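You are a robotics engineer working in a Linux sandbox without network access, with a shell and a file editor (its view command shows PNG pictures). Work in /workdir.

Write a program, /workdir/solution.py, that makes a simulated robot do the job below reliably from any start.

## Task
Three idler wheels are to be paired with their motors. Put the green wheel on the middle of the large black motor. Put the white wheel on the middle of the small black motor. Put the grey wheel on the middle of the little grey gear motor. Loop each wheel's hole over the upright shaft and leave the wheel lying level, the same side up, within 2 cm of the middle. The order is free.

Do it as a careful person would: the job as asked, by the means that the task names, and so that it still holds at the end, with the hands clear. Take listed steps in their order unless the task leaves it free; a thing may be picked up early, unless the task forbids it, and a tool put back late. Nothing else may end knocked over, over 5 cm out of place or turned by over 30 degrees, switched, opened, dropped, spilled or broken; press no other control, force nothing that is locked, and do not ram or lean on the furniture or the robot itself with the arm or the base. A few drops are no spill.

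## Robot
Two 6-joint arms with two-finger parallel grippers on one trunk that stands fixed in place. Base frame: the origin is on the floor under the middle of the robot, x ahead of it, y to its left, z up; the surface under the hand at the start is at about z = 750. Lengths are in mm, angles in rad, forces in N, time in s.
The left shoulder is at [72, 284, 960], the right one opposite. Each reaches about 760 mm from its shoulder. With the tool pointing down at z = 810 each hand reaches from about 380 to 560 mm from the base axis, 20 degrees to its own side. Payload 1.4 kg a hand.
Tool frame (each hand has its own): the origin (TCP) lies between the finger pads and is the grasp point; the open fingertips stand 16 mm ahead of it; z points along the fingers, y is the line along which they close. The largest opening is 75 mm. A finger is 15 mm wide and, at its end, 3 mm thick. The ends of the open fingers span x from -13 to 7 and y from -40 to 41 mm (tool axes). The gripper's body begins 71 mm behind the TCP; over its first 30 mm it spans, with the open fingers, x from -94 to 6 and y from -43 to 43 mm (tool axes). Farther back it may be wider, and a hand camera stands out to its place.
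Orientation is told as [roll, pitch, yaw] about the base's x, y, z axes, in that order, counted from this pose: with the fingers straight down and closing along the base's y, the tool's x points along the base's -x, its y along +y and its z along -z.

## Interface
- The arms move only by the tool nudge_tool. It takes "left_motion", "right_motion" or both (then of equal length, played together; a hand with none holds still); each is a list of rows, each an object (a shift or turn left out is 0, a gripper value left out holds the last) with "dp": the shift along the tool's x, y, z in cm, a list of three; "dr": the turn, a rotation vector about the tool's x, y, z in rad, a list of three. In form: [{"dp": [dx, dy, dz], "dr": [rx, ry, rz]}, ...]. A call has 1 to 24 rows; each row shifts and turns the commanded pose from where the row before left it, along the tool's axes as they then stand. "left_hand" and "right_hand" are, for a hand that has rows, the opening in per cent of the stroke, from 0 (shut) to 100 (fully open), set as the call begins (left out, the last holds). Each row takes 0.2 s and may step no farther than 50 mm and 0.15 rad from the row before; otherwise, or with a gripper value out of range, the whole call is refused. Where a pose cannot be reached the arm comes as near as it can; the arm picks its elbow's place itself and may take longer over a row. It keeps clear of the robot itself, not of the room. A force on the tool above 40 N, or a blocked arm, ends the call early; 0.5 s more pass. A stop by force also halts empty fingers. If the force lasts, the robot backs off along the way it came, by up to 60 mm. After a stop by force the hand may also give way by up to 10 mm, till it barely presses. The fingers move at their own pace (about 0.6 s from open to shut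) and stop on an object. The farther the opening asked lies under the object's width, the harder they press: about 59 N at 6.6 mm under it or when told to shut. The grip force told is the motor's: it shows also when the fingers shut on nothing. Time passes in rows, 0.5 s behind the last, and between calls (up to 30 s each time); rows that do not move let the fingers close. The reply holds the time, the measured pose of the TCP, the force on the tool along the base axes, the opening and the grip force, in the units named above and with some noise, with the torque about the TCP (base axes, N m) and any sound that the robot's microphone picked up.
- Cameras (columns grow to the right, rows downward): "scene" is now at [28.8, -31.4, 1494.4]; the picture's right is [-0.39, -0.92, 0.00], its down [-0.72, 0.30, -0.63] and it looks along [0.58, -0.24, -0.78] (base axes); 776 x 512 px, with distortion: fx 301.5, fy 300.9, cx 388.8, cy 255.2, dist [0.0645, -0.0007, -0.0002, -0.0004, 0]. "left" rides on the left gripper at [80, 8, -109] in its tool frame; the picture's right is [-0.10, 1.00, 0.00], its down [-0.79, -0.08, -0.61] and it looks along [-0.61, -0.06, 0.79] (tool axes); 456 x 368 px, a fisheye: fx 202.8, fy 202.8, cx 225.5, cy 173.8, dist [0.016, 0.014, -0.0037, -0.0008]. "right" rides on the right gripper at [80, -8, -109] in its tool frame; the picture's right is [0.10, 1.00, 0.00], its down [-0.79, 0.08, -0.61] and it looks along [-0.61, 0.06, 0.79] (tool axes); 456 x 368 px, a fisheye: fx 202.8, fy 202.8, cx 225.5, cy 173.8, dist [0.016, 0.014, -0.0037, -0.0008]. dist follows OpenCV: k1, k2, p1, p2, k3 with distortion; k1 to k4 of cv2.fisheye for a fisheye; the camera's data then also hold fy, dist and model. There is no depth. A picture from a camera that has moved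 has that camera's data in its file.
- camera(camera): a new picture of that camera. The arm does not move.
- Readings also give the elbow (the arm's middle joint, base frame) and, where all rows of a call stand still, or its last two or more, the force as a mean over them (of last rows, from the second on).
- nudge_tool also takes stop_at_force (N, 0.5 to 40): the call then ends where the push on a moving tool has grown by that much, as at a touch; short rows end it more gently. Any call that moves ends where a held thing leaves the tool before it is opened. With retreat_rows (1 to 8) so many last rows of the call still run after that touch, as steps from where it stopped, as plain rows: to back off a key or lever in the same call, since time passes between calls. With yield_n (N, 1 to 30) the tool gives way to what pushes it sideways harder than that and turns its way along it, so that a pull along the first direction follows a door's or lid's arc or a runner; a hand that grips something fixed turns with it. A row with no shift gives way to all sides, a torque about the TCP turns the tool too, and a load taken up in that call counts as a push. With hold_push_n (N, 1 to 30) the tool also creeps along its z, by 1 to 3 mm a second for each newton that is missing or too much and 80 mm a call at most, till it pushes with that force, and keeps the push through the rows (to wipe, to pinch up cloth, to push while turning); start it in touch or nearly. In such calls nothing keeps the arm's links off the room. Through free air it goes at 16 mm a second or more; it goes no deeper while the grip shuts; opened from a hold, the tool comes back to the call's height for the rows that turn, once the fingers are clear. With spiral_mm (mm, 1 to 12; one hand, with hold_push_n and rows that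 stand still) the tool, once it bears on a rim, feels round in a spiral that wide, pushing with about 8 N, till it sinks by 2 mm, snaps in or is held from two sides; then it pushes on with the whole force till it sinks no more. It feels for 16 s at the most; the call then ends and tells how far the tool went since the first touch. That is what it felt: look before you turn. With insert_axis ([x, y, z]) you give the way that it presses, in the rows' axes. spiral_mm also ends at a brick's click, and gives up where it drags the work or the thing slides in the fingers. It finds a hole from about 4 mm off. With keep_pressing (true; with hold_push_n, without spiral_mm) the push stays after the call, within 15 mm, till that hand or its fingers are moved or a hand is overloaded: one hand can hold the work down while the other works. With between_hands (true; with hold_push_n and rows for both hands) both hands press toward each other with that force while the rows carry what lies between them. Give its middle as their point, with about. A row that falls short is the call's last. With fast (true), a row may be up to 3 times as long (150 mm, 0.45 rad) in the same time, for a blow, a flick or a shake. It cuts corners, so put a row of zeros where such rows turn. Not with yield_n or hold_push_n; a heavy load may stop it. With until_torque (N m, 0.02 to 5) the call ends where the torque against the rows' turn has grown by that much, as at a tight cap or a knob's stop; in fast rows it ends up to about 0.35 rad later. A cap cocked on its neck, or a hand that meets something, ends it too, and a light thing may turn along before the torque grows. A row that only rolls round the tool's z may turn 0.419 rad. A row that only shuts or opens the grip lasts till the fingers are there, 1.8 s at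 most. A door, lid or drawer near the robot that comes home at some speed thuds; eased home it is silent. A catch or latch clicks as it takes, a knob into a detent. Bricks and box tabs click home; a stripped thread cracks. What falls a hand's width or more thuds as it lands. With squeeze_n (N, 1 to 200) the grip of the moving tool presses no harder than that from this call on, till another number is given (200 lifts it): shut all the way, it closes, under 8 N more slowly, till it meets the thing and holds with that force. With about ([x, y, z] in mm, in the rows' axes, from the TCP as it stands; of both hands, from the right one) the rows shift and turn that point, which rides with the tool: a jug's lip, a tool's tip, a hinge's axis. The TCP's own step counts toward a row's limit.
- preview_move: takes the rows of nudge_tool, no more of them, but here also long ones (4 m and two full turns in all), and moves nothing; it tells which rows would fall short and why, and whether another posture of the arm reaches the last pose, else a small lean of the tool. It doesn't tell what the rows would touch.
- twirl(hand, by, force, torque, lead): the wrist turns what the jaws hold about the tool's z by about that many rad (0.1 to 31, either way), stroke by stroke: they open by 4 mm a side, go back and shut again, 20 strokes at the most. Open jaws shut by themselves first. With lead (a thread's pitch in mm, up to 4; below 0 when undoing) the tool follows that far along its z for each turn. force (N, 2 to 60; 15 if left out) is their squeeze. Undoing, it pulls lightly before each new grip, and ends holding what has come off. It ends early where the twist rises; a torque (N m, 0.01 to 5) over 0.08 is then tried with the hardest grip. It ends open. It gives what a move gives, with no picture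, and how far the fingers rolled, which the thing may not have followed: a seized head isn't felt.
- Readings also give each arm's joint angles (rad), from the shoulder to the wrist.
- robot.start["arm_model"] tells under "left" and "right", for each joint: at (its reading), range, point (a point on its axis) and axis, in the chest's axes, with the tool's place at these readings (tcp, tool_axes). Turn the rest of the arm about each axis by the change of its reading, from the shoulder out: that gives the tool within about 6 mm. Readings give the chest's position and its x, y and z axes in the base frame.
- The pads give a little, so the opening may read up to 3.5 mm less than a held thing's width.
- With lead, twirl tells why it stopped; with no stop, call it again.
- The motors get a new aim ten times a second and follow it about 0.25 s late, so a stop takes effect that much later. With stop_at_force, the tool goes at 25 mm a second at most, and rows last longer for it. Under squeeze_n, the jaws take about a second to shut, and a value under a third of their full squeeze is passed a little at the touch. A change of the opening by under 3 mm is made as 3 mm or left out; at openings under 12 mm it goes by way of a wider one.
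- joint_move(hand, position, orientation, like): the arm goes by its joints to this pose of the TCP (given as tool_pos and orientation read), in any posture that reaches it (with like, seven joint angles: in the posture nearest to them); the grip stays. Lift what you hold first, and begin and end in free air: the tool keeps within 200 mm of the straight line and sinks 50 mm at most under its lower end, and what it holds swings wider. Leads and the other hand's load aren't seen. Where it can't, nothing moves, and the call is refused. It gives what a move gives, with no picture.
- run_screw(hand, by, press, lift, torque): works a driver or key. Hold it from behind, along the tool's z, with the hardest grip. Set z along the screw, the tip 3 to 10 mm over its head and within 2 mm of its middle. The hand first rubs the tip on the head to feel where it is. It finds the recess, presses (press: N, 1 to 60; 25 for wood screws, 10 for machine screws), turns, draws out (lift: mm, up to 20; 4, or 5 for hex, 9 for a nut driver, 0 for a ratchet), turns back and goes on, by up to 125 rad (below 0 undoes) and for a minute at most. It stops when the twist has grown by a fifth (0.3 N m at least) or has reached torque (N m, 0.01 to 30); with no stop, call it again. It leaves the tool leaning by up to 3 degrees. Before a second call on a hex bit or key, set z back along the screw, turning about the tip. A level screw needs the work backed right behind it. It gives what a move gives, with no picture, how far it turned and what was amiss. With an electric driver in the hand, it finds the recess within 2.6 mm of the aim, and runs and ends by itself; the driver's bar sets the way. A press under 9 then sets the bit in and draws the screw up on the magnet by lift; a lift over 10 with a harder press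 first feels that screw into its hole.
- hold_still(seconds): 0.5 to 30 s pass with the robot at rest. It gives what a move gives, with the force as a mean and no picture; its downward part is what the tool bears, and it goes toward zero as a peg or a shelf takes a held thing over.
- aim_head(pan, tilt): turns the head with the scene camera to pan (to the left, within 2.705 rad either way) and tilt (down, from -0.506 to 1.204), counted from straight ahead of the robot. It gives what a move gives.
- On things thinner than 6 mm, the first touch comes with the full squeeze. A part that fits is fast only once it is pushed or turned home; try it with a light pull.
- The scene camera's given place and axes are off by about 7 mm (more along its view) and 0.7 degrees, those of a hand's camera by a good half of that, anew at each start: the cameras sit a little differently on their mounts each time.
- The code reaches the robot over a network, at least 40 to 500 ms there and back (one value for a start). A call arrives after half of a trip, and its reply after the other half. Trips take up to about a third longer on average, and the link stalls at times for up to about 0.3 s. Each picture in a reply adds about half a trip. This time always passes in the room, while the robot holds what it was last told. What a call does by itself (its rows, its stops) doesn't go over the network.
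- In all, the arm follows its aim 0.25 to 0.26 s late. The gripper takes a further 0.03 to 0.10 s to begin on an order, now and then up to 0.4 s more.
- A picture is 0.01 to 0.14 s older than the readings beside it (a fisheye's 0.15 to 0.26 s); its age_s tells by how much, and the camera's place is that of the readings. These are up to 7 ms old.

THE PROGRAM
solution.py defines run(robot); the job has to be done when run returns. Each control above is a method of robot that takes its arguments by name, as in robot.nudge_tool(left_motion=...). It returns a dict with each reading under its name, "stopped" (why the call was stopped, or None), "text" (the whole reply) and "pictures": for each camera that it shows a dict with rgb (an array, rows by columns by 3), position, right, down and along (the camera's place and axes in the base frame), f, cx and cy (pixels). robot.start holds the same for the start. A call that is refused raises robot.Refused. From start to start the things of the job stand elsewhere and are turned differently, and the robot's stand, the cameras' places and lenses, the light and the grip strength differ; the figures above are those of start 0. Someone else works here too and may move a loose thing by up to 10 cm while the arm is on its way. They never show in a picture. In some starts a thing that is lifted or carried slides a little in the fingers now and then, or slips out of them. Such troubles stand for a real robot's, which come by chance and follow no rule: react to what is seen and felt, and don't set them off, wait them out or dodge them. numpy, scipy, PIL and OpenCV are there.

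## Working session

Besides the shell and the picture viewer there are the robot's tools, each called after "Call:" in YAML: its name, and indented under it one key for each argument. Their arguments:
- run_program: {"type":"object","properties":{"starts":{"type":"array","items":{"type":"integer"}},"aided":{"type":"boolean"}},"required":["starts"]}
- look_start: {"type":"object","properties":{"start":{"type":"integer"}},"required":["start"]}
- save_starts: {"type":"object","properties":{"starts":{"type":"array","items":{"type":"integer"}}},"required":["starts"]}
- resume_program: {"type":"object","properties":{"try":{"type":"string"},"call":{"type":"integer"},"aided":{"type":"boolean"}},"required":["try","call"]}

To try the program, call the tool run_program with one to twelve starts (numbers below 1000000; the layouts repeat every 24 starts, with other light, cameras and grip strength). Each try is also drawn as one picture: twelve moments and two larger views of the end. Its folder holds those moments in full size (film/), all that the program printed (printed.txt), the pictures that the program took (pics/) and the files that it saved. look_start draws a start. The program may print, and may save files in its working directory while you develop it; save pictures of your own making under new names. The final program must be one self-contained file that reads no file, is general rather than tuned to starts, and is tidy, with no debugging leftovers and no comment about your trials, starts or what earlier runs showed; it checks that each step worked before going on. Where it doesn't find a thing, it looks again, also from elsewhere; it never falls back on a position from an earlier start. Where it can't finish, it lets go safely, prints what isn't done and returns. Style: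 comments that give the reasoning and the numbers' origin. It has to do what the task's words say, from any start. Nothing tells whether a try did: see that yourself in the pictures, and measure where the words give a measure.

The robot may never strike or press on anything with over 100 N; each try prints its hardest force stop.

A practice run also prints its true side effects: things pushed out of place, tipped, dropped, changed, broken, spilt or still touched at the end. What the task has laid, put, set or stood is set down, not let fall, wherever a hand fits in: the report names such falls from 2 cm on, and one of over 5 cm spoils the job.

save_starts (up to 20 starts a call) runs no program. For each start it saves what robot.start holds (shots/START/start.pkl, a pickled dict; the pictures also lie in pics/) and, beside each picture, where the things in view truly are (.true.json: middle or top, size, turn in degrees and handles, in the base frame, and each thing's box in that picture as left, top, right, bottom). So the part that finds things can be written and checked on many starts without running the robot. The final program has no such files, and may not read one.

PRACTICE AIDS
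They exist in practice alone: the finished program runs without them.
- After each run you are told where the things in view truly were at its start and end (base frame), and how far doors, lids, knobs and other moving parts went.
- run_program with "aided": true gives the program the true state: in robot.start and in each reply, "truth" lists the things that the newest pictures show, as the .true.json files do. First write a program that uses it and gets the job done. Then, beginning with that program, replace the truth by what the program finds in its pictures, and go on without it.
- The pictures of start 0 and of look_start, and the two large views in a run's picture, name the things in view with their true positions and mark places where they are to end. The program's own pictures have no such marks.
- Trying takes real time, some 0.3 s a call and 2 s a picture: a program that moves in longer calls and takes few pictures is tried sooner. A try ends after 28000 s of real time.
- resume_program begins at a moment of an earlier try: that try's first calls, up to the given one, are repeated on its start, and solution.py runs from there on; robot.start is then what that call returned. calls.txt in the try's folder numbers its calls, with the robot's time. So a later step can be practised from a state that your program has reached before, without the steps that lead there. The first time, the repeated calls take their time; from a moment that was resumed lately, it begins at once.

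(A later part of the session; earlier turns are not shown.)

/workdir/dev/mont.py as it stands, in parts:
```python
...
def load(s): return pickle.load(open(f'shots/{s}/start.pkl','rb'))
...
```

View /workdir/dev/m0.png

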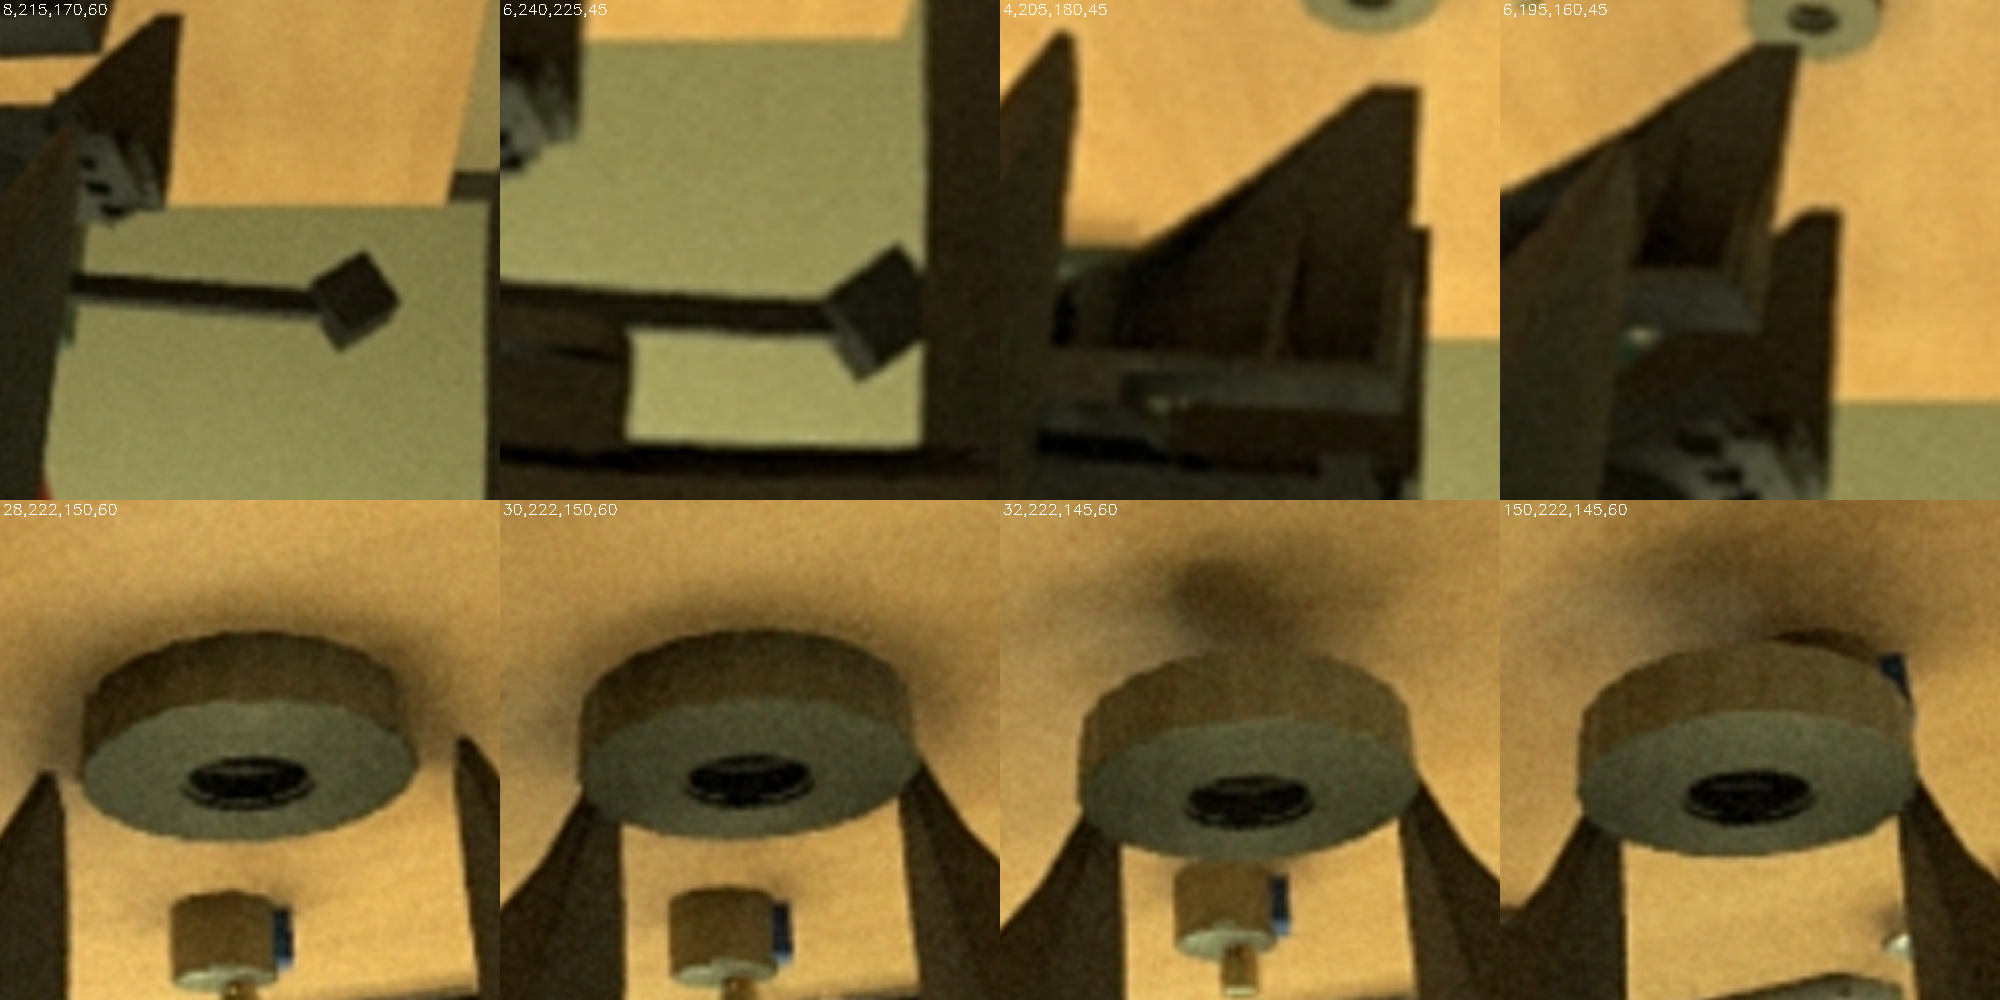

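```bash
cd /workdir; ls; ls dev runs; wc -l dev/*.py; cat dev/base.py dev/cam.py dev/kin.py dev/bundle.sh
```

```text
dev
pics
runs
shots
solution.py
start0
dev:
base.py
boxerr.py
bundle.sh
cam.py
crops.png
crops.py
edge.py
errm.py
exp2.py
fit1.py
fric.py
kin.py
logm.py
m0.png
m1.png
mont.py
reach.py
res4.pkl
summ.py
vis.py
zoom.py

runs:
003_start2
004_start2
005_start2
   22 dev/base.py
   18 dev/boxerr.py
   27 dev/cam.py
   18 dev/crops.py
   22 dev/edge.py
   29 dev/errm.py
   49 dev/exp2.py
   23 dev/fit1.py
   17 dev/fric.py
   22 dev/kin.py
    9 dev/logm.py
   10 dev/mont.py
   11 dev/reach.py
   11 dev/summ.py
  128 dev/vis.py
   11 dev/zoom.py
  427 total
import numpy as np, pickle, time
from scipy.spatial.transform import Rotation as Rot
R0=np.diag([-1.,1,-1])
def ori2R(o): return Rot.from_euler('xyz',o).as_matrix()@R0
def R2ori(R): return Rot.from_matrix(R@R0).as_euler('xyz')
def toolR(az,pitch): return Rot.from_euler('z',az).as_matrix()@Rot.from_euler('y',-pitch).as_matrix()@R0
AX={'left':np.array([60,300.]),'right':np.array([60,-300.])}
class Log:
    def __init__(s,robot): s.r=robot; s.log=[('start',{},robot.start)]; s.last=robot.start
    def call(s,name,**k):
        r=getattr(s.r,name)(**k); s.log.append((name,k,r))
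        if 'left_tool_pos' in r: s.last=r
        return r
    def save(s): pickle.dump(s.log,open('log.pkl','wb'))
    def pose(s,h): return np.array(s.last[h+'_tool_pos']),ori2R(s.last[h+'_orientation'])
def rows(p0,Ra,p1,Rb,step=30,turn=0.12):
    rv=Rot.from_matrix(Ra.T@Rb).as_rotvec()
    n=int(max(1,np.ceil(np.linalg.norm(p1-p0)/step),np.ceil(np.linalg.norm(rv)/turn)))
    out=[];R=Ra
    for i in range(n):
        out.append({'dp':(R.T@(p1-p0)/n/10).tolist(),'dr':(rv/n).tolist()}); R=R@Rot.from_rotvec(rv/n).as_matrix()
    return out
import numpy as np, cv2
from scipy.spatial.transform import Rotation as Rot
class Cam:
    def __init__(s,p):
        s.p=np.array(p['position'],float); R=np.array([p['right'],p['down'],p['along']],float).T
        s.R=Rot.from_matrix(R).as_matrix(); s.f=np.array([p['f'],p.get('fy',p['f'])]); s.c=np.array([p['cx'],p['cy']]); s.d=np.array(p['dist']); s.fish=p['model']=='fisheye'; s.rgb=p.get('rgb')
    def pix(s,X):
        X=np.asarray(X,float)
        if s.fish:
            r=np.hypot(X[...,0],X[...,1])+1e-9; t=np.arctan2(r,X[...,2]); t2=t*t; k=s.d
            td=t*(1+t2*(k[0]+t2*(k[1]+t2*(k[2]+t2*k[3]))))
            return X[...,:2]*(td/r)[...,None]*s.f+s.c
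        x=X[...,0]/X[...,2]; y=X[...,1]/X[...,2]; r2=x*x+y*y; k1,k2,p1,p2,k3=s.d
        g=1+r2*(k1+r2*(k2+r2*k3))
        return np.stack([x*g+2*p1*x*y+p2*(r2+2*x*x),y*g+p1*(r2+2*y*y)+2*p2*x*y],-1)*s.f+s.c
    def proj(s,P): return s.pix((np.asarray(P,float)-s.p)@s.R)
    def ray(s,uv):
        uv=np.asarray(uv,float); q=(uv-s.c)/s.f
        if s.fish:
            td=np.linalg.norm(q,axis=-1)+1e-9; t=td.copy(); k=s.d
            for i in range(8):
                t2=t*t; t=td/(1+t2*(k[0]+t2*(k[1]+t2*(k[2]+t2*k[3]))))
            return np.concatenate([q*(np.sin(t)/td)[...,None],np.cos(t)[...,None]],-1)
        x=q.copy()
        for i in range(10):
            x=x+(q-(s.pix(np.concatenate([x,np.ones_like(x[...,:1])],-1))-s.c)/s.f)*0.85
        v=np.concatenate([x,np.ones_like(x[...,:1])],-1); return v/np.linalg.norm(v,axis=-1,keepdims=True)
import numpy as np
from scipy.spatial.transform import Rotation as Rot
J6=[0,1,3,4,5,6]
class Kin:
    def __init__(s,start,h):
        m=start['arm_model'][h]; c=np.array(start['chest position'])
        s.at=np.array(m['at'])[J6]; s.rng=np.array(m['range'])[J6]; s.pt=np.array(m['point'])[J6]+c; s.ax=np.array(m['axis'])[J6]; s.ax/=np.linalg.norm(s.ax,axis=1,keepdims=True)
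        s.tcp=np.array(m['tcp'])+c; s.R=Rot.from_matrix(np.array(m['tool_axes']).T).as_matrix()
    def fk(s,q,full=False):
        R=np.eye(3); t=np.zeros(3); P=[];A=[]
        for p,a,d in zip(s.pt,s.ax,q-s.at):
            P.append(R@p+t); A.append(R@a); r=Rot.from_rotvec(a*d).as_matrix(); t=t+R@(p-r@p); R=R@r
        p=R@s.tcp+t
        if full: P=np.array(P); A=np.array(A); return p,R@s.R,np.r_[np.cross(A,p-P).T,A.T],P
        return p,R@s.R
    def ik(s,p,R,q):
        q=np.array(q,float); W=np.array([1,1,1,200,200,200.])
        for i in range(60):
            p1,R1,J,_=s.fk(q,True); e=np.r_[p-p1,Rot.from_matrix(R@R1.T).as_rotvec()]*W
            if np.abs(e).max()<1e-3: break
            J=J*W[:,None]; q=np.clip(q+np.clip(np.linalg.solve(J.T@J+4*np.eye(6),J.T@e),-.3,.3),*s.rng.T)
        return q,np.linalg.norm(e)
#!/bin/bash
# bundle dev modules and an experiment into solution.py
cd /workdir; cat dev/base.py dev/cam.py dev/kin.py dev/vis.py $1 | grep -v '^from cam import' > solution.py
```

```bash
cd /workdir; cat dev/vis.py; cat dev/exp2.py
```

```text
import numpy as np, cv2
from scipy.spatial.transform import Rotation as Rot
from cam import Cam
def circle(r,cx=0,n=72):
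    a=np.arange(n)*2*np.pi/n; return np.c_[cx+r*np.cos(a),r*np.sin(a)]
def rect(x0,x1,y0,y1): return np.array([[x0,y0],[x1,y0],[x1,y1],[x0,y1]],float)
def octagon(a,c):
    b=a-c; return np.array([[a,-b],[a,b],[b,a],[-b,a],[-a,b],[-a,-b],[-b,-a],[b,-a]],float)
class Prism:
    def __init__(s,o,z0,z1,use='tbs',solid=True):
        s.o=o; s.z0=z0; s.z1=z1; s.use=use; s.solid=solid; s.round=len(o)>20
        s.d=np.roll(o,-1,0)-o; s.len=np.linalg.norm(s.d,axis=1); s.n=np.c_[s.d[:,1],-s.d[:,0]]/s.len[:,None]
        s.N=np.r_[np.c_[s.n,np.zeros(len(o))],[[0,0,1],[0,0,-1]]]; s.D=np.r_[(s.n*o).sum(1),z1,-z0]
    def edges(s,eye,step):
        front=((eye[:2]-s.o)*s.n).sum(1)>0
        cum=np.r_[0,np.cumsum(s.len)]; t=np.arange(step/2,cum[-1],step); i=np.searchsorted(cum,t)-1
        xy=s.o[i]+s.d[i]*((t-cum[i])/s.len[i])[:,None]; T=np.c_[s.d[i]/s.len[i,None],np.zeros(len(i))]
        if s.round:
            c=s.o.mean(0); u=xy-c; T=np.c_[-u[:,1],u[:,0],0*t]; T/=np.linalg.norm(T,axis=1,keepdims=True)
        out=[]
        if 't' in s.use:
            k=front[i]|(eye[2]>s.z1); out.append(np.c_[xy,np.full(len(i),s.z1),T,front[i]*1][k])
        if 'b' in s.use:
            k=front[i]|(eye[2]<s.z0); out.append(np.c_[xy,np.full(len(i),s.z0),T,0*t+2][k])
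        if 's' in s.use:
            prev=np.roll(front,1)
            for v,sil in zip(s.o[(front!=prev) if s.round else (front|prev)],(front!=prev)[(front!=prev) if s.round else (front|prev)]):
                z=np.arange(s.z0+step/2,s.z1,step); out.append(np.c_[np.tile(v,(len(z),1)),z,np.tile([0,0,1,3 if sil else 4],(len(z),1))])
        return np.vstack(out) if out else np.zeros((0,7))
    def hides(s,P,eye):
        a=P@s.N.T-s.D+0.05; b=(eye-P)@s.N.T
        t=-a/np.where(np.abs(b)<1e-9,1e-9,b)
        return np.maximum(np.where(b<0,t,0).max(1),0)<np.where(b>=0,t,1).min(1)
def outline(shape,eye,step):
    out=[]
    for i,p in enumerate(shape):
        E=p.edges(eye,step)
        for q in shape:
            if q is not p and q.solid and len(E): E=E[~q.hides(E[:,:3],eye)]
        E[:,6]+=10*i
        out.append(E)
    E=np.vstack(out); return E[:,:3],E[:,3:6],E[:,6].astype(int)
PAR={'wheel':dict(r=27.6,h=12,rh=10.5),
     'large':dict(a=28.5,c=6.5,h=49.5,rb=12.5,hb=51,rs=3.2,hs=69),
     'small':dict(a=21,c=4.8,h=38.5,rb=11,hb=40,rs=2.5,hs=62),
     'gear':dict(r=15.7,h=27,off=4.5,rs=5,hs=40,ear=22,ew=3.5,he=26,bx=20.3,bw=7.5,b0=6,b1=22)}
def make(kind,p=None):
    p=p or PAR[kind]
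    if kind=='wheel': return [Prism(circle(p['r']),0,p['h']),Prism(circle(p['rh']),p['h']-1,p['h'],'t',False)]
    if kind in('large','small'):
        return [Prism(octagon(p['a'],p['c']),0,p['h']),Prism(circle(p['rb']),p['h'],p['hb'],'t'),Prism(circle(p['rs']),p['hb'],p['hs'],'ts')]
    o=-p['off']
    return [Prism(circle(p['r'],o),0,p['h']),Prism(circle(p['rs']),p['h'],p['hs'],'ts'),
            Prism(rect(o-p['ew'],o+p['ew'],-p['ear'],p['ear']),p['he']-.8,p['he'],'t'),Prism(rect(o+12,o+p['bx'],-p['bw'],p['bw']),p['b0'],p['b1'])]
GAMMA=2.2
def prep(cam):
    cam.lin=cv2.GaussianBlur((cam.rgb.astype(np.float32)/255)**GAMMA,(0,0),0.5)
    g=cv2.GaussianBlur(np.log(cam.rgb.astype(np.float32)+25),(0,0),1.0)
    gx=cv2.Sobel(g,-1,1,0)/8; gy=cv2.Sobel(g,-1,0,1)/8
    cam.S=np.stack([(gx*gx).sum(2),2*(gx*gy).sum(2),(gy*gy).sum(2)],-1)
    return cam
def view(cam,shape,R,t,px=1.3):
    """R,t: object in the camera frame"""
    eye=-R.T@t; P,T,tag=outline(shape,eye,px*np.linalg.norm(t)/cam.f[0])
    X=P@R.T+t; uv=cam.pix(X); d=cam.pix(X+0.1*T@R.T)-uv
    L=np.linalg.norm(d,axis=1); n=np.c_[d[:,1],-d[:,0]]/L[:,None]
    w=L/0.1*np.linalg.norm(t)/cam.f[0]
    H,W=cam.rgb.shape[:2]; k=(uv[:,0]>3)&(uv[:,0]<W-4)&(uv[:,1]>3)&(uv[:,1]<H-4)
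    if getattr(cam,'mask',None) is not None: k[k]=~cam.mask[uv[k,1].round().astype(int),uv[k,0].round().astype(int)]
    return P[k],uv[k],n[k],np.minimum(w[k],1),tag[k]
def search(cam,shape,R,t,reach,stride=1):
    P,uv,n,w,tag=view(cam,shape,R,t,2.0)
    if len(P)<10: return 0,t
    g=np.arange(-reach,reach+1,stride); sh=np.stack(np.meshgrid(g,g),-1).reshape(-1,2)
    H,W=cam.S.shape[:2]; q=uv.round().astype(int)[None]+sh[:,None]
    S=cam.S[q[...,1].clip(0,H-1),q[...,0].clip(0,W-1)]
    a=(S*np.c_[n[:,0]**2,n[:,0]*n[:,1],n[:,1]**2]).sum(-1).clip(0); b=S[...,0]+S[...,2]
    sc=((2*a-b)/(b+0.04**2))@w/w.sum(); i=sc.argmax()
    c=P.mean(0)@R.T+t; return sc[i],t+cam.ray(cam.pix(c)+sh[i])*np.linalg.norm(c)-c
def measure(cam,uv,n,reach):
    s=np.arange(-reach-1,reach+1.01,0.5); tg=np.c_[-n[:,1],n[:,0]]
    prof=0
    for o in(-0.7,0.7):
        q=(uv+o*tg)[:,None]+s[None,:,None]*n[:,None]
        prof=prof+cv2.remap(cam.lin,q.astype(np.float32),None,cv2.INTER_CUBIC,borderMode=cv2.BORDER_REPLICATE)/2
    g=np.linalg.norm(prof[:,2:]-prof[:,:-2],axis=2); s=s[1:-1]
    rel=g/(np.linalg.norm(prof[:,1:-1],axis=2)+0.02)
    pk=(g[:,1:-1]>g[:,:-2])&(g[:,1:-1]>=g[:,2:])
    sc=pk*rel[:,1:-1]*np.exp(-0.5*(s[1:-1]/(0.6*reach))**2); j=sc.argmax(1)+1; i=np.arange(len(uv))
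    a,b,c=g[i,j-1],g[i,j],g[i,j+1]
    off=s[j]+0.5*0.5*(a-c)/np.minimum(a-2*b+c,-1e-9)
    ok=sc.max(1)>0
    return np.where(ok,off,0),np.where(ok,rel[i,j],0)
def refine(cam,shape,R,t,tilt=0.07,reaches=(4,3,3,2,2,1.5,1.5),yawprior=0.3,detail=False):
    R0=R.copy(); t0=t.copy()
    for reach in reaches:
        P,uv,n,w,tag=view(cam,shape,R,t)
        if len(P)<10: return R,t,None
        off,st=measure(cam,uv,n,reach); w0=w*st**2/(st**2+0.12**2)
        X=P@R.T+t
        Ju=np.stack([((cam.pix(X+0.01*e)-uv)*n).sum(1)/0.01 for e in np.eye(3)],1)
        J=np.c_[Ju,np.cross(P@R.T,Ju)@R]
        pr=np.r_[[1/100.**2]*3,1/tilt**2,1/tilt**2,1/yawprior**2]; e=np.r_[t0-t,Rot.from_matrix(R.T@R0).as_rotvec()]
        x=np.zeros(6)
        for it in range(4):
            r=off-J@x; wt=w0/(1+(r/(0.25*reach))**2)
            A=J.T@(J*wt[:,None])+np.diag(pr); x=np.linalg.solve(A,J.T@(wt*off)+pr*e)
        t=t+x[:3]; R=R@Rot.from_rotvec(x[3:]).as_matrix()
    r=off-J@x
    info=dict(q=(w*(np.abs(r)<0.7)*(st>0.08)).sum()/w.sum(),cov=np.linalg.inv(A),n=len(P),uv=uv+n*(J@x)[:,None],nrm=n,r=r,wt=wt,tag=tag,P=P,st=st)
    return R,t,info
def draw(cam,info,size=400,gain=1.2):
    uv=info['uv']; c=(uv.min(0)+uv.max(0))/2; h=(uv.max(0)-uv.min(0)).max()/2+8; k=size/2/h
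    z=cv2.warpAffine(cam.rgb,np.array([[k,0,size/2-k*c[0]],[0,k,size/2-k*c[1]]]),(size,size),flags=cv2.INTER_CUBIC)
    z=np.clip(z*gain,0,255).astype(np.uint8)
    for p,r,st in zip(uv,info['r'],info['st']):
        q=(p-c)*k+size/2; cv2.circle(z,(int(q[0]*16),int(q[1]*16)),20,(0,255,255) if abs(r)<.7 and st>.08 else (255,0,0),-1,cv2.LINE_AA,4)
    return z
def montage(ims,fn,cols=5):
    ims=list(ims)
    while len(ims)%cols: ims.append(ims[0]*0)
    cv2.imwrite(fn,np.vstack([np.hstack(ims[i:i+cols]) for i in range(0,len(ims),cols)])[:,:,::-1])
KIND={'green idler wheel':'wheel','white idler wheel':'wheel','grey idler wheel':'wheel','large stepper motor':'large','small stepper motor marked x':'small','small gear motor':'gear'}
def truepose(t):
    k=KIND[t['name']]; y=np.radians(t['yaw']); c=np.array(t['centre'],float); c[2]=t['foot_top_z'][0]
    if k=='gear': y+=np.pi/2; c[:2]+=2.2*np.array([np.cos(y),np.sin(y)])
    if k in('large','small'): c[:2]-=4.5*np.array([np.cos(y),np.sin(y)])
    return Rot.from_euler('z',y).as_matrix(),c
np.set_printoptions(precision=2,suppress=True,linewidth=200)
def run(robot):
    L=Log(robot); K={h:Kin(robot.start,h) for h in AX}
    cmd={h:L.pose(h) for h in AX}
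    T={t['name']:t for t in robot.start['truth']}
    def go(h,p,R,rest=1,step=30,**k):
        p=np.array(p,float)
        r=L.call('nudge_tool',**{h+'_motion':rows(*cmd[h],p,R,step)+[{}]*rest},**k); cmd[h]=(p,R)
        if r['stopped']: print('STOP',r['stopped'])
        return r
    def settle(h,p,R,n=3):
        for i in range(n):
            q,Q=L.pose(h); e=p-q
            go(h,cmd[h][0]+e,R)
    def pic(h): return prep(Cam(L.call('camera',camera=h)['pictures'][h]))
    def find(h,name,pos,reach=25):
        cam=pic(h); Ro,_=truepose(T[name]); R=cam.R.T@Ro; t0=cam.R.T@(pos-cam.p); sh=make(KIND[name])
        sc,t1=search(cam,sh,R,t0,reach); R2,t2,info=refine(cam,sh,R,t1); P=cam.R@t2+cam.p
        print('find',name,sc,info['q'],P); return P
    try:
        go('left',[400,60,900],toolR(0,0)); go('right',[380,-130,960],toolR(0.8,0.6))
        for p,pi in (([400,-70,960],0.5),([360,-60,1000],0.5),([330,-60,1060],0.6),([380,-70,1020],0.3)):
            go('right',p,toolR(1.45,pi),3); pic('right')
        go('right',[300,-240,990],toolR(0.3,0.3))
        h='left'; name='grey idler wheel'; W=truepose(T[name])[1]; az=np.arctan2(*(W[:2]-AX[h])[::-1]); pi=0.6; R=toolR(az,pi)
        tip=R@np.array([6,0,16.])
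        go(h,W-tip+[0,0,70],R,3); W=find(h,name,W)
        go(h,W-tip+[0,0,30],R); settle(h,W-tip+[0,0,30],R); W=find(h,name,W)
        for z in (20,14,9,6,3,1,-1,-3,-5):
            p=W-tip+[0,0,z]; q,_=L.pose(h); r=go(h,cmd[h][0]+np.r_[(p-q)[:2]*0.5,0]+[0,0,(p-q)[2] if z==20 else z-zl],R); zl=z
            print(z,L.pose(h)[0]+tip-W,r[h+'_ft_force'])
        find(h,name,W)
        r=go(h,cmd[h][0],R,6,left_hand=0,squeeze_n=30); print(r['text'][:300]); pic(h)
        go(h,cmd[h][0]+[0,0,40],R,3); pic(h)
        def tr():
            t=[t for t in L.last['truth'] if t['name']==name][0]; q,Q=L.pose(h)
            print('pose',q,np.degrees(R2ori(Q)),'true',t['centre'],t['yaw'],t['tilt'],'d',t['centre']-q-Q@[6,0,12])
        tr()
        go(h,[560,150,860],toolR(-0.3,0.6),3); tr()
        q0,_=K[h].ik(*cmd[h],np.array(L.last[h+'_joint angles'])[J6]); sg=np.array([1,1,-1,1,1,1])
        for a in list(np.arange(0,2.01,.125))+list(np.arange(2,-2.01,-.125))+list(np.arange(-2,1.01,.125)):
            go(h,*K[h].fk(q0+np.radians(a)*sg),0); q=np.array(L.last[h+'_joint angles'])[J6]
            print('ramp',a,np.degrees(q-q0)*sg,end=' '); tr()
        rng=np.random.default_rng(0)
        for i in range(40):
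            d=rng.uniform(380,600); a=rng.uniform(-.6,.2); pi=rng.uniform(.4,.8)
            go(h,[60+d*np.cos(a),300+d*np.sin(a),rng.uniform(870,930)],toolR(a+rng.uniform(-.3,.3),pi),2); tr()
        go(h,[521,110,830],toolR(-0.4,0.6),3); pic(h); tr()
    finally: L.save()
```

View /workdir/start0/pics/000_scene.png

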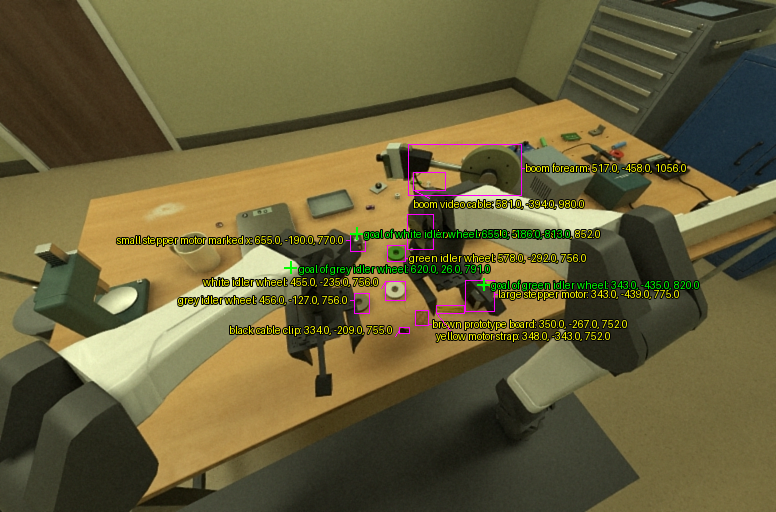

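```bash
cd /workdir; cat dev/fit1.py dev/logm.py dev/zoom.py dev/summ.py; ls shots/0 shots/0/pics; python -c "
import json;d=json.load(open([__import__('glob').glob('shots/0/**/*scene*.true.json',recursive=True)][0][0]));print(json.dumps(d)[:5000])"; cat runs/005_start2/printed.txt | head -40
```

```text
import pickle,sys
sys.path.insert(0,'dev')
from vis import *
np.set_printoptions(precision=1,suppress=True,linewidth=200)
log=pickle.load(open('runs/004_start2/log.pkl','rb'))
T={t['name']:t for t in log[0][2]['truth'] if t['name'] in KIND}
ims=[];res=[]
for i,(n,k,r) in enumerate(log):
    if n!='camera': continue
    c,p=list(r['pictures'].items())[0]; cam=prep(Cam(p))
    for name,t in T.items():
        Ro,to=truepose(t); R=cam.R.T@Ro; t0=cam.R.T@(to-cam.p)
        if np.linalg.norm(t0)>260: continue
        uv=cam.pix(t0)
        if not(20<uv[0]<436 and 0<uv[1]<200): continue
        sh=make(KIND[name]); sc,t1=search(cam,sh,R,t0,18)
        R2,t2,info=refine(cam,sh,R,t1)
        if info is None: continue
        print(i,c,name[:12],f'sc {sc:.2f} q {info["q"]:.2f} d {np.linalg.norm(t0):.0f}','err',cam.R@(t2-t0),'rot',np.degrees(Rot.from_matrix(cam.R@R2@Ro.T).as_rotvec()),'sd',np.sqrt(np.diag(info['cov']))*[1,1,1,57,57,57])
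        z=draw(cam,info,330); cv2.putText(z,f'{i}',(2,14),0,.5,(255,255,255),1); ims.append(z)
        res.append((i,name,R2,t2,info['q']))
montage(ims[:36],'dev/m0.png',6)
pickle.dump(res,open('dev/res4.pkl','wb'))
import pickle,sys,numpy as np,cv2
log=pickle.load(open(sys.argv[1]+'/log.pkl','rb'))
ims=[(i,c,p['rgb']) for i,(n,k,r) in enumerate(log) if n=='camera' for c,p in r['pictures'].items() if c!='scene']
a,b=int(sys.argv[3]),int(sys.argv[4])
ims=ims[a:b]; out=[]
for i,c,im in ims:
    im=cv2.resize(im,None,fx=1.1,fy=1.1,interpolation=cv2.INTER_CUBIC); cv2.putText(im,f'{i} {c}',(2,14),0,.5,(255,255,255),1); out.append(im)
while len(out)%4: out.append(out[0]*0)
cv2.imwrite(sys.argv[2],np.vstack([np.hstack(out[i:i+4]) for i in range(0,len(out),4)])[:,:,::-1])
import pickle,sys,numpy as np,cv2
log=pickle.load(open(sys.argv[1]+'/log.pkl','rb'))
out=[]
for a in sys.argv[3:]:
    i,x,y,h=[float(v) for v in a.split(',')]
    im=list(log[int(i)][2]['pictures'].values())[0]['rgb']; k=250/h
    z=cv2.warpAffine(im,np.array([[k,0,250-k*x],[0,k,250-k*y]]),(500,500),flags=cv2.INTER_CUBIC)
    z=np.clip(z*1.3,0,255).astype(np.uint8)
    cv2.putText(z,a,(2,14),0,.5,(255,255,255),1); out.append(z)
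while len(out)%4: out.append(out[0]*0)
cv2.imwrite(sys.argv[2],np.vstack([np.hstack(out[i:i+4]) for i in range(0,len(out),4)])[:,:,::-1])
import json,pickle,sys,numpy as np
for s in range(24):
    try: d=pickle.load(open(f'shots/{s}/start.pkl','rb'))
    except: continue
    T={}
    for c in ['scene','left','right']:
        for t in json.load(open(f'shots/{s}/pics/000_{c}.true.json'))['things']: T[t['name']]=t
    print('==',s,d['left_tool_pos'],d['right_tool_pos'],d['head pan, tilt'],d['chest position'])
    for n,t in T.items():
        if 'wire' in n or 'cable' in n and 'boom' in n: continue
        print('   ',n,t['centre'],t.get('size'),t.get('yaw'),t.get('foot_top_z'),t.get('pivot'))
shots/0:
pics
start.pkl

shots/0/pics:
000_left.json
000_left.png
000_left.true.json
000_right.json
000_right.png
000_right.true.json
000_scene.json
000_scene.png
000_scene.true.json
{"time_s": 0.0, "things": [{"name": "green idler wheel", "centre": [578.0, -292.0, 756.0], "size": [56.0, 55.0, 12.0], "yaw": 134.0, "tilt": 0, "foot_top_z": [750.0, 762.0], "box": [387, 245, 405, 261]}, {"name": "large stepper motor", "centre": [343.0, -439.0, 775.0], "size": [66.0, 57.0, 51.0], "yaw": -86.0, "tilt": 0, "foot_top_z": [750.0, 801.0], "box": [465, 280, 494, 311]}, {"name": "white idler wheel", "centre": [455.0, -235.0, 756.0], "size": [56.0, 55.0, 12.0], "yaw": -161.0, "tilt": 0, "foot_top_z": [750.0, 762.0], "box": [385, 281, 405, 300]}, {"name": "small stepper motor marked x", "centre": [655.0, -190.0, 770.0], "size": [51.0, 42.0, 40.0], "yaw": -94.0, "tilt": 0, "foot_top_z": [750.0, 790.0], "box": [350, 233, 365, 251]}, {"name": "grey idler wheel", "centre": [456.0, -127.0, 756.0], "size": [56.0, 55.0, 12.0], "yaw": 88.0, "tilt": 0, "foot_top_z": [750.0, 762.0], "box": [354, 293, 369,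 313]}, {"name": "small gear motor", "centre": [618.0, 26.0, 763.0], "size": [44.0, 36.0, 27.0], "yaw": 99.0, "tilt": 0, "foot_top_z": [750.0, 777.0]}, {"name": "brown prototype board", "centre": [350.0, -267.0, 752.0], "size": [34.0, 40.0, 4.0], "yaw": 59.0, "tilt": 0, "foot_top_z": [750.0, 754.0], "box": [415, 310, 428, 325]}, {"name": "black cable clip", "centre": [334.0, -209.0, 755.0], "size": [26.0, 12.0, 9.0], "yaw": 63.0, "tilt": 0, "foot_top_z": [750.0, 759.0], "box": [399, 327, 409, 333]}, {"name": "yellow motor strap", "centre": [348.0, -343.0, 752.0], "size": [94.0, 18.0, 4.0], "yaw": 63.0, "tilt": 0, "foot_top_z": [750.0, 754.0], "box": [436, 305, 464, 313]}, {"name": "large stepper motor shaft", "centre": [343.0, -435.0, 809.0], "moves": "turns", "axis": [0.0, 0.0, 1.0], "pivot": [343.0, -435.0, 801.0], "now": 0.0, "shut_open": [0.0, 360.0]}, {"name": "boom signal wire", "centre": [535.0, -383.0, 980.0], "corners": [[514.0, -406.0, 995.0], [526.0, -442.0, 979.0], [584.0, -344.0, 964.0], [584.0, -344.0, 964.0]], "top_z": 995.0}, {"name": "boom servo wire", "centre": [547.0, -388.0, 966.0], "corners": [[527.0, -444.0, 976.0], [527.0, -444.0, 976.0], [586.0, -345.0, 962.0], [586.0, -345.0, 962.0]], "top_z": 987.0}, {"name": "boom turntable", "centre": [557.0, -399.0, 852.0], "moves": "turns", "axis": [0.0, 0.0, 1.0], "pivot": [558.0, -408.0, 801.0], "now": -0.0, "shut_open": [0.0, 20.0], "box": [407, 214, 433, 249]}, {"name": "boom upper link", "centre": [512.0, -489.0, 987.0], "moves": "turns", "axis": [-0.77, 0.63, 0.0], "pivot": [581.0, -386.0, 876.0], "now": -0.0, "shut_open": [0.0, 20.0]}, {"name": "boom forearm", "centre": [517.0, -458.0, 1056.0], "moves": "turns", "axis": [-0.77, 0.63, 0.0], "pivot": [498.0, -487.0, 1056.0], "now": 0.0, "shut_open": [0.0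, 25.0], "box": [408, 144, 521, 195]}, {"name": "boom video cable", "centre": [581.0, -394.0, 980.0], "corners": [[532.0, -446.0, 971.0], [532.0, -446.0, 971.0], [594.0, -340.0, 1036.0], [594.0, -340.0, 1036.0]], "top_z": 1036.0, "box": [413, 172, 445, 190]}]}
find grey idler wheel 0.7425302679963143 0.8962588936778806 [431.65 153.49 756.85]
find grey idler wheel 0.821603376266422 0.8639316249190411 [429.71 152.67 755.18]
20 [ 2.31 -0.61 21.03] [0.4, 0.6, 2.3]
14 [ 1.41  0.09 15.43] [-0.5, -0.1, 2.6]
9 [ 1.31 -0.01 10.33] [-0.6, 0.3, 2.0]
6 [ 0.51 -0.01  6.53] [-0.2, 0.4, 1.7]
3 [ 0.41 -0.31  4.83] [0.9, 1.1, 2.2]
1 [1.21 0.09 3.03] [0.5, -0.4, 1.4]
-1 [ 1.11 -0.31  2.53] [0.5, 0.6, 4.2]
-3 [ 1.11 -0.81  2.33] [-1.3, 0.4, 5.4]
-5 [ 1.21 -0.31  1.93] [-1.9, 0.3, 10.7]
find grey idler wheel 0.7539008409904734 0.7929127042775855 [427.83 152.12 754.48]
clock: 45.3
left_tool_pos: [428.1, 153.7, 773.5]
left_orientation: [0.005, -0.626, -0.368]
left_ft_force: [-2.2, 1.4, 7.2]
left_mean force: [-2.05, 0.73, 6.07]
left_ft_torque: [0.03, 0.0, 0.01]
left_finger_gap: 53.0
left_gripper_force: 26.4
left_joint angles: [0.384, 0.468, 0.0, 2.267, -0.22, 1.585,
pose [419.5 156.4 797.8] [  0.34 -33.4  -21.14] true [412.0, 167.0, 779.0] 171.0 3 d [-9.02 11.11 -5.48]
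pose [559.3 149.7 864. ] [  0.   -35.01 -17.19] true [551.0, 156.0, 845.0] 174.0 1 d [-10.18   6.88  -5.73]
ramp 0.0 [ 0.02 -0.86 -0.84 -0.59  0.03  0.04] pose [559.3 149.6 864.1] [ -0.   -35.12 -17.19] true [551.0, 156.0, 845.0] 174.0 1 d [-10.21   6.99  -5.83]
ramp 0.125 [ 0.14 -0.57 -0.32 -0.08  0.2   0.04] pose [559.6 149.  863.6] [  0.11 -34.72 -17.3 ] true [551.0, 156.0, 845.0] 174.0 1 d [-10.42   7.54  -5.32]
ramp 0.25 [ 0.37 -0.57 -0.32 -0.08  0.2   0.04] pose [559.1 147.2 863.2] [  0.23 -34.72 -17.48] true [551.0, 156.0, 845.0] 174.0 1 d [-9.93  9.33 -4.92]
ramp 0.375 [ 0.37 -0.57 -0.32 -0.08  0.2   0.04] pose [559.2 147.4 863.5] [  0.11 -34.78 -17.36] true [551.0, 156.0, 845.0] 174.0 1 d [-10.04   9.15  -5.22]
ramp 0.5 [ 0.42 -0.29 -0.21  0.21  0.49  0.32] pose [558.  147.9 860.7] [  0.29 -34.21 -17.19] true [550.0, 157.0, 842.0] 175.0 2 d [-9.72  9.57 -5.4 ]
ramp 0.625 [0.42 0.06 0.25 0.61 0.49 0.44] pose [558.4 147.2 860.3] [  0.23 -34.03 -17.07] true [550.0, 155.0, 842.0] 175.0 2 d [-10.08   8.27  -5.  ]
ramp 0.75 [0.54 0.06 0.25 0.5  0.49 0.44] pose [558.1 146.5 860.3] [  0.17 -34.09 -17.19] true [550.0, 155.0, 842.0] 175.0 2 d [-9.79  8.98 -5.  ]
ramp 0.875 [0.65 0.12 0.25 0.5  0.6  0.55] pose [557.9 145.6 859.8] [  0.23 -34.03 -17.19] true [550.0, 155.0, 842.0] 175.0 2 d [-9.58  9.87 -4.5 ]
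ramp 1.0 [0.94 0.46 0.48 0.9  0.83 0.61] pose [556.3 144.3 856.9] [  0.4  -33.52 -17.3 ] true [548.0, 154.0, 839.0] 175.0 3 d [-9.88 10.1  -4.58]
ramp 1.125 [0.94 0.46 0.48 0.9  0.89 0.84] pose [556.3 144.1 856.9] [  0.29 -33.52 -17.07] true [548.0, 153.0, 839.0] 175.0 3 d [-9.87  9.32 -4.58]
ramp 1.25 [1.05 0.46 0.48 0.9  0.89 0.95] pose [555.8 143.3 857. ] [  0.29 -33.52 -17.07] true [548.0, 153.0, 839.0] 175.0 3 d [-9.37 10.12 -4.68]
ramp 1.375 [1.17 0.52 0.48 0.9  0.89 1.01] pose [555.7 142.3 856.9] [  0.17 -33.52 -17.07] true [548.0, 152.0, 839.0] 175.0 3 d [-9.26 10.14 -4.58]
ramp 1.5 [1.34 0.86 0.99 1.53 1.29 1.36] pose [554.9 141.4 855.4] [  0.29 -33.   -16.9 ] true [547.0, 151.0, 837.0] 175.0 3 d [-9.36  9.98 -5.07]
ramp 1.625 [1.46 0.92 0.99 1.53 1.29 1.41] pose [554.8 140.7 855. ] [  0.29 -32.89 -16.9 ] true [546.0, 150.0, 837.0] 175.0 3 d [-10.23   9.67  -4.67]
ramp 1.75 [1.57 0.92 0.99 1.53 1.29 1.53] pose [554.3 139.8 855.1] [  0.29 -32.89 -16.79] true [546.0, 149.0, 837.0] 175.0 3 d [-9.73  9.57 -4.77]
ramp 1.875 [1.63 0.92 0.99 1.53 1.4  1.64] pose [554.1 138.9 855.1] [  0.29 -32.89 -16.79] true [546.0, 149.0, 837.0] 175.0 3 d [-9.53 10.47 -4.77]
ramp 2.0 [1.74 0.92 0.99 1.53 1.52 1.76] pose [553.9 137.6 855.1] [  0.29 -33.   -16.79] true [546.0, 148.0, 837.0] 175.0 3 d [-9.36 10.78 -4.77]
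```

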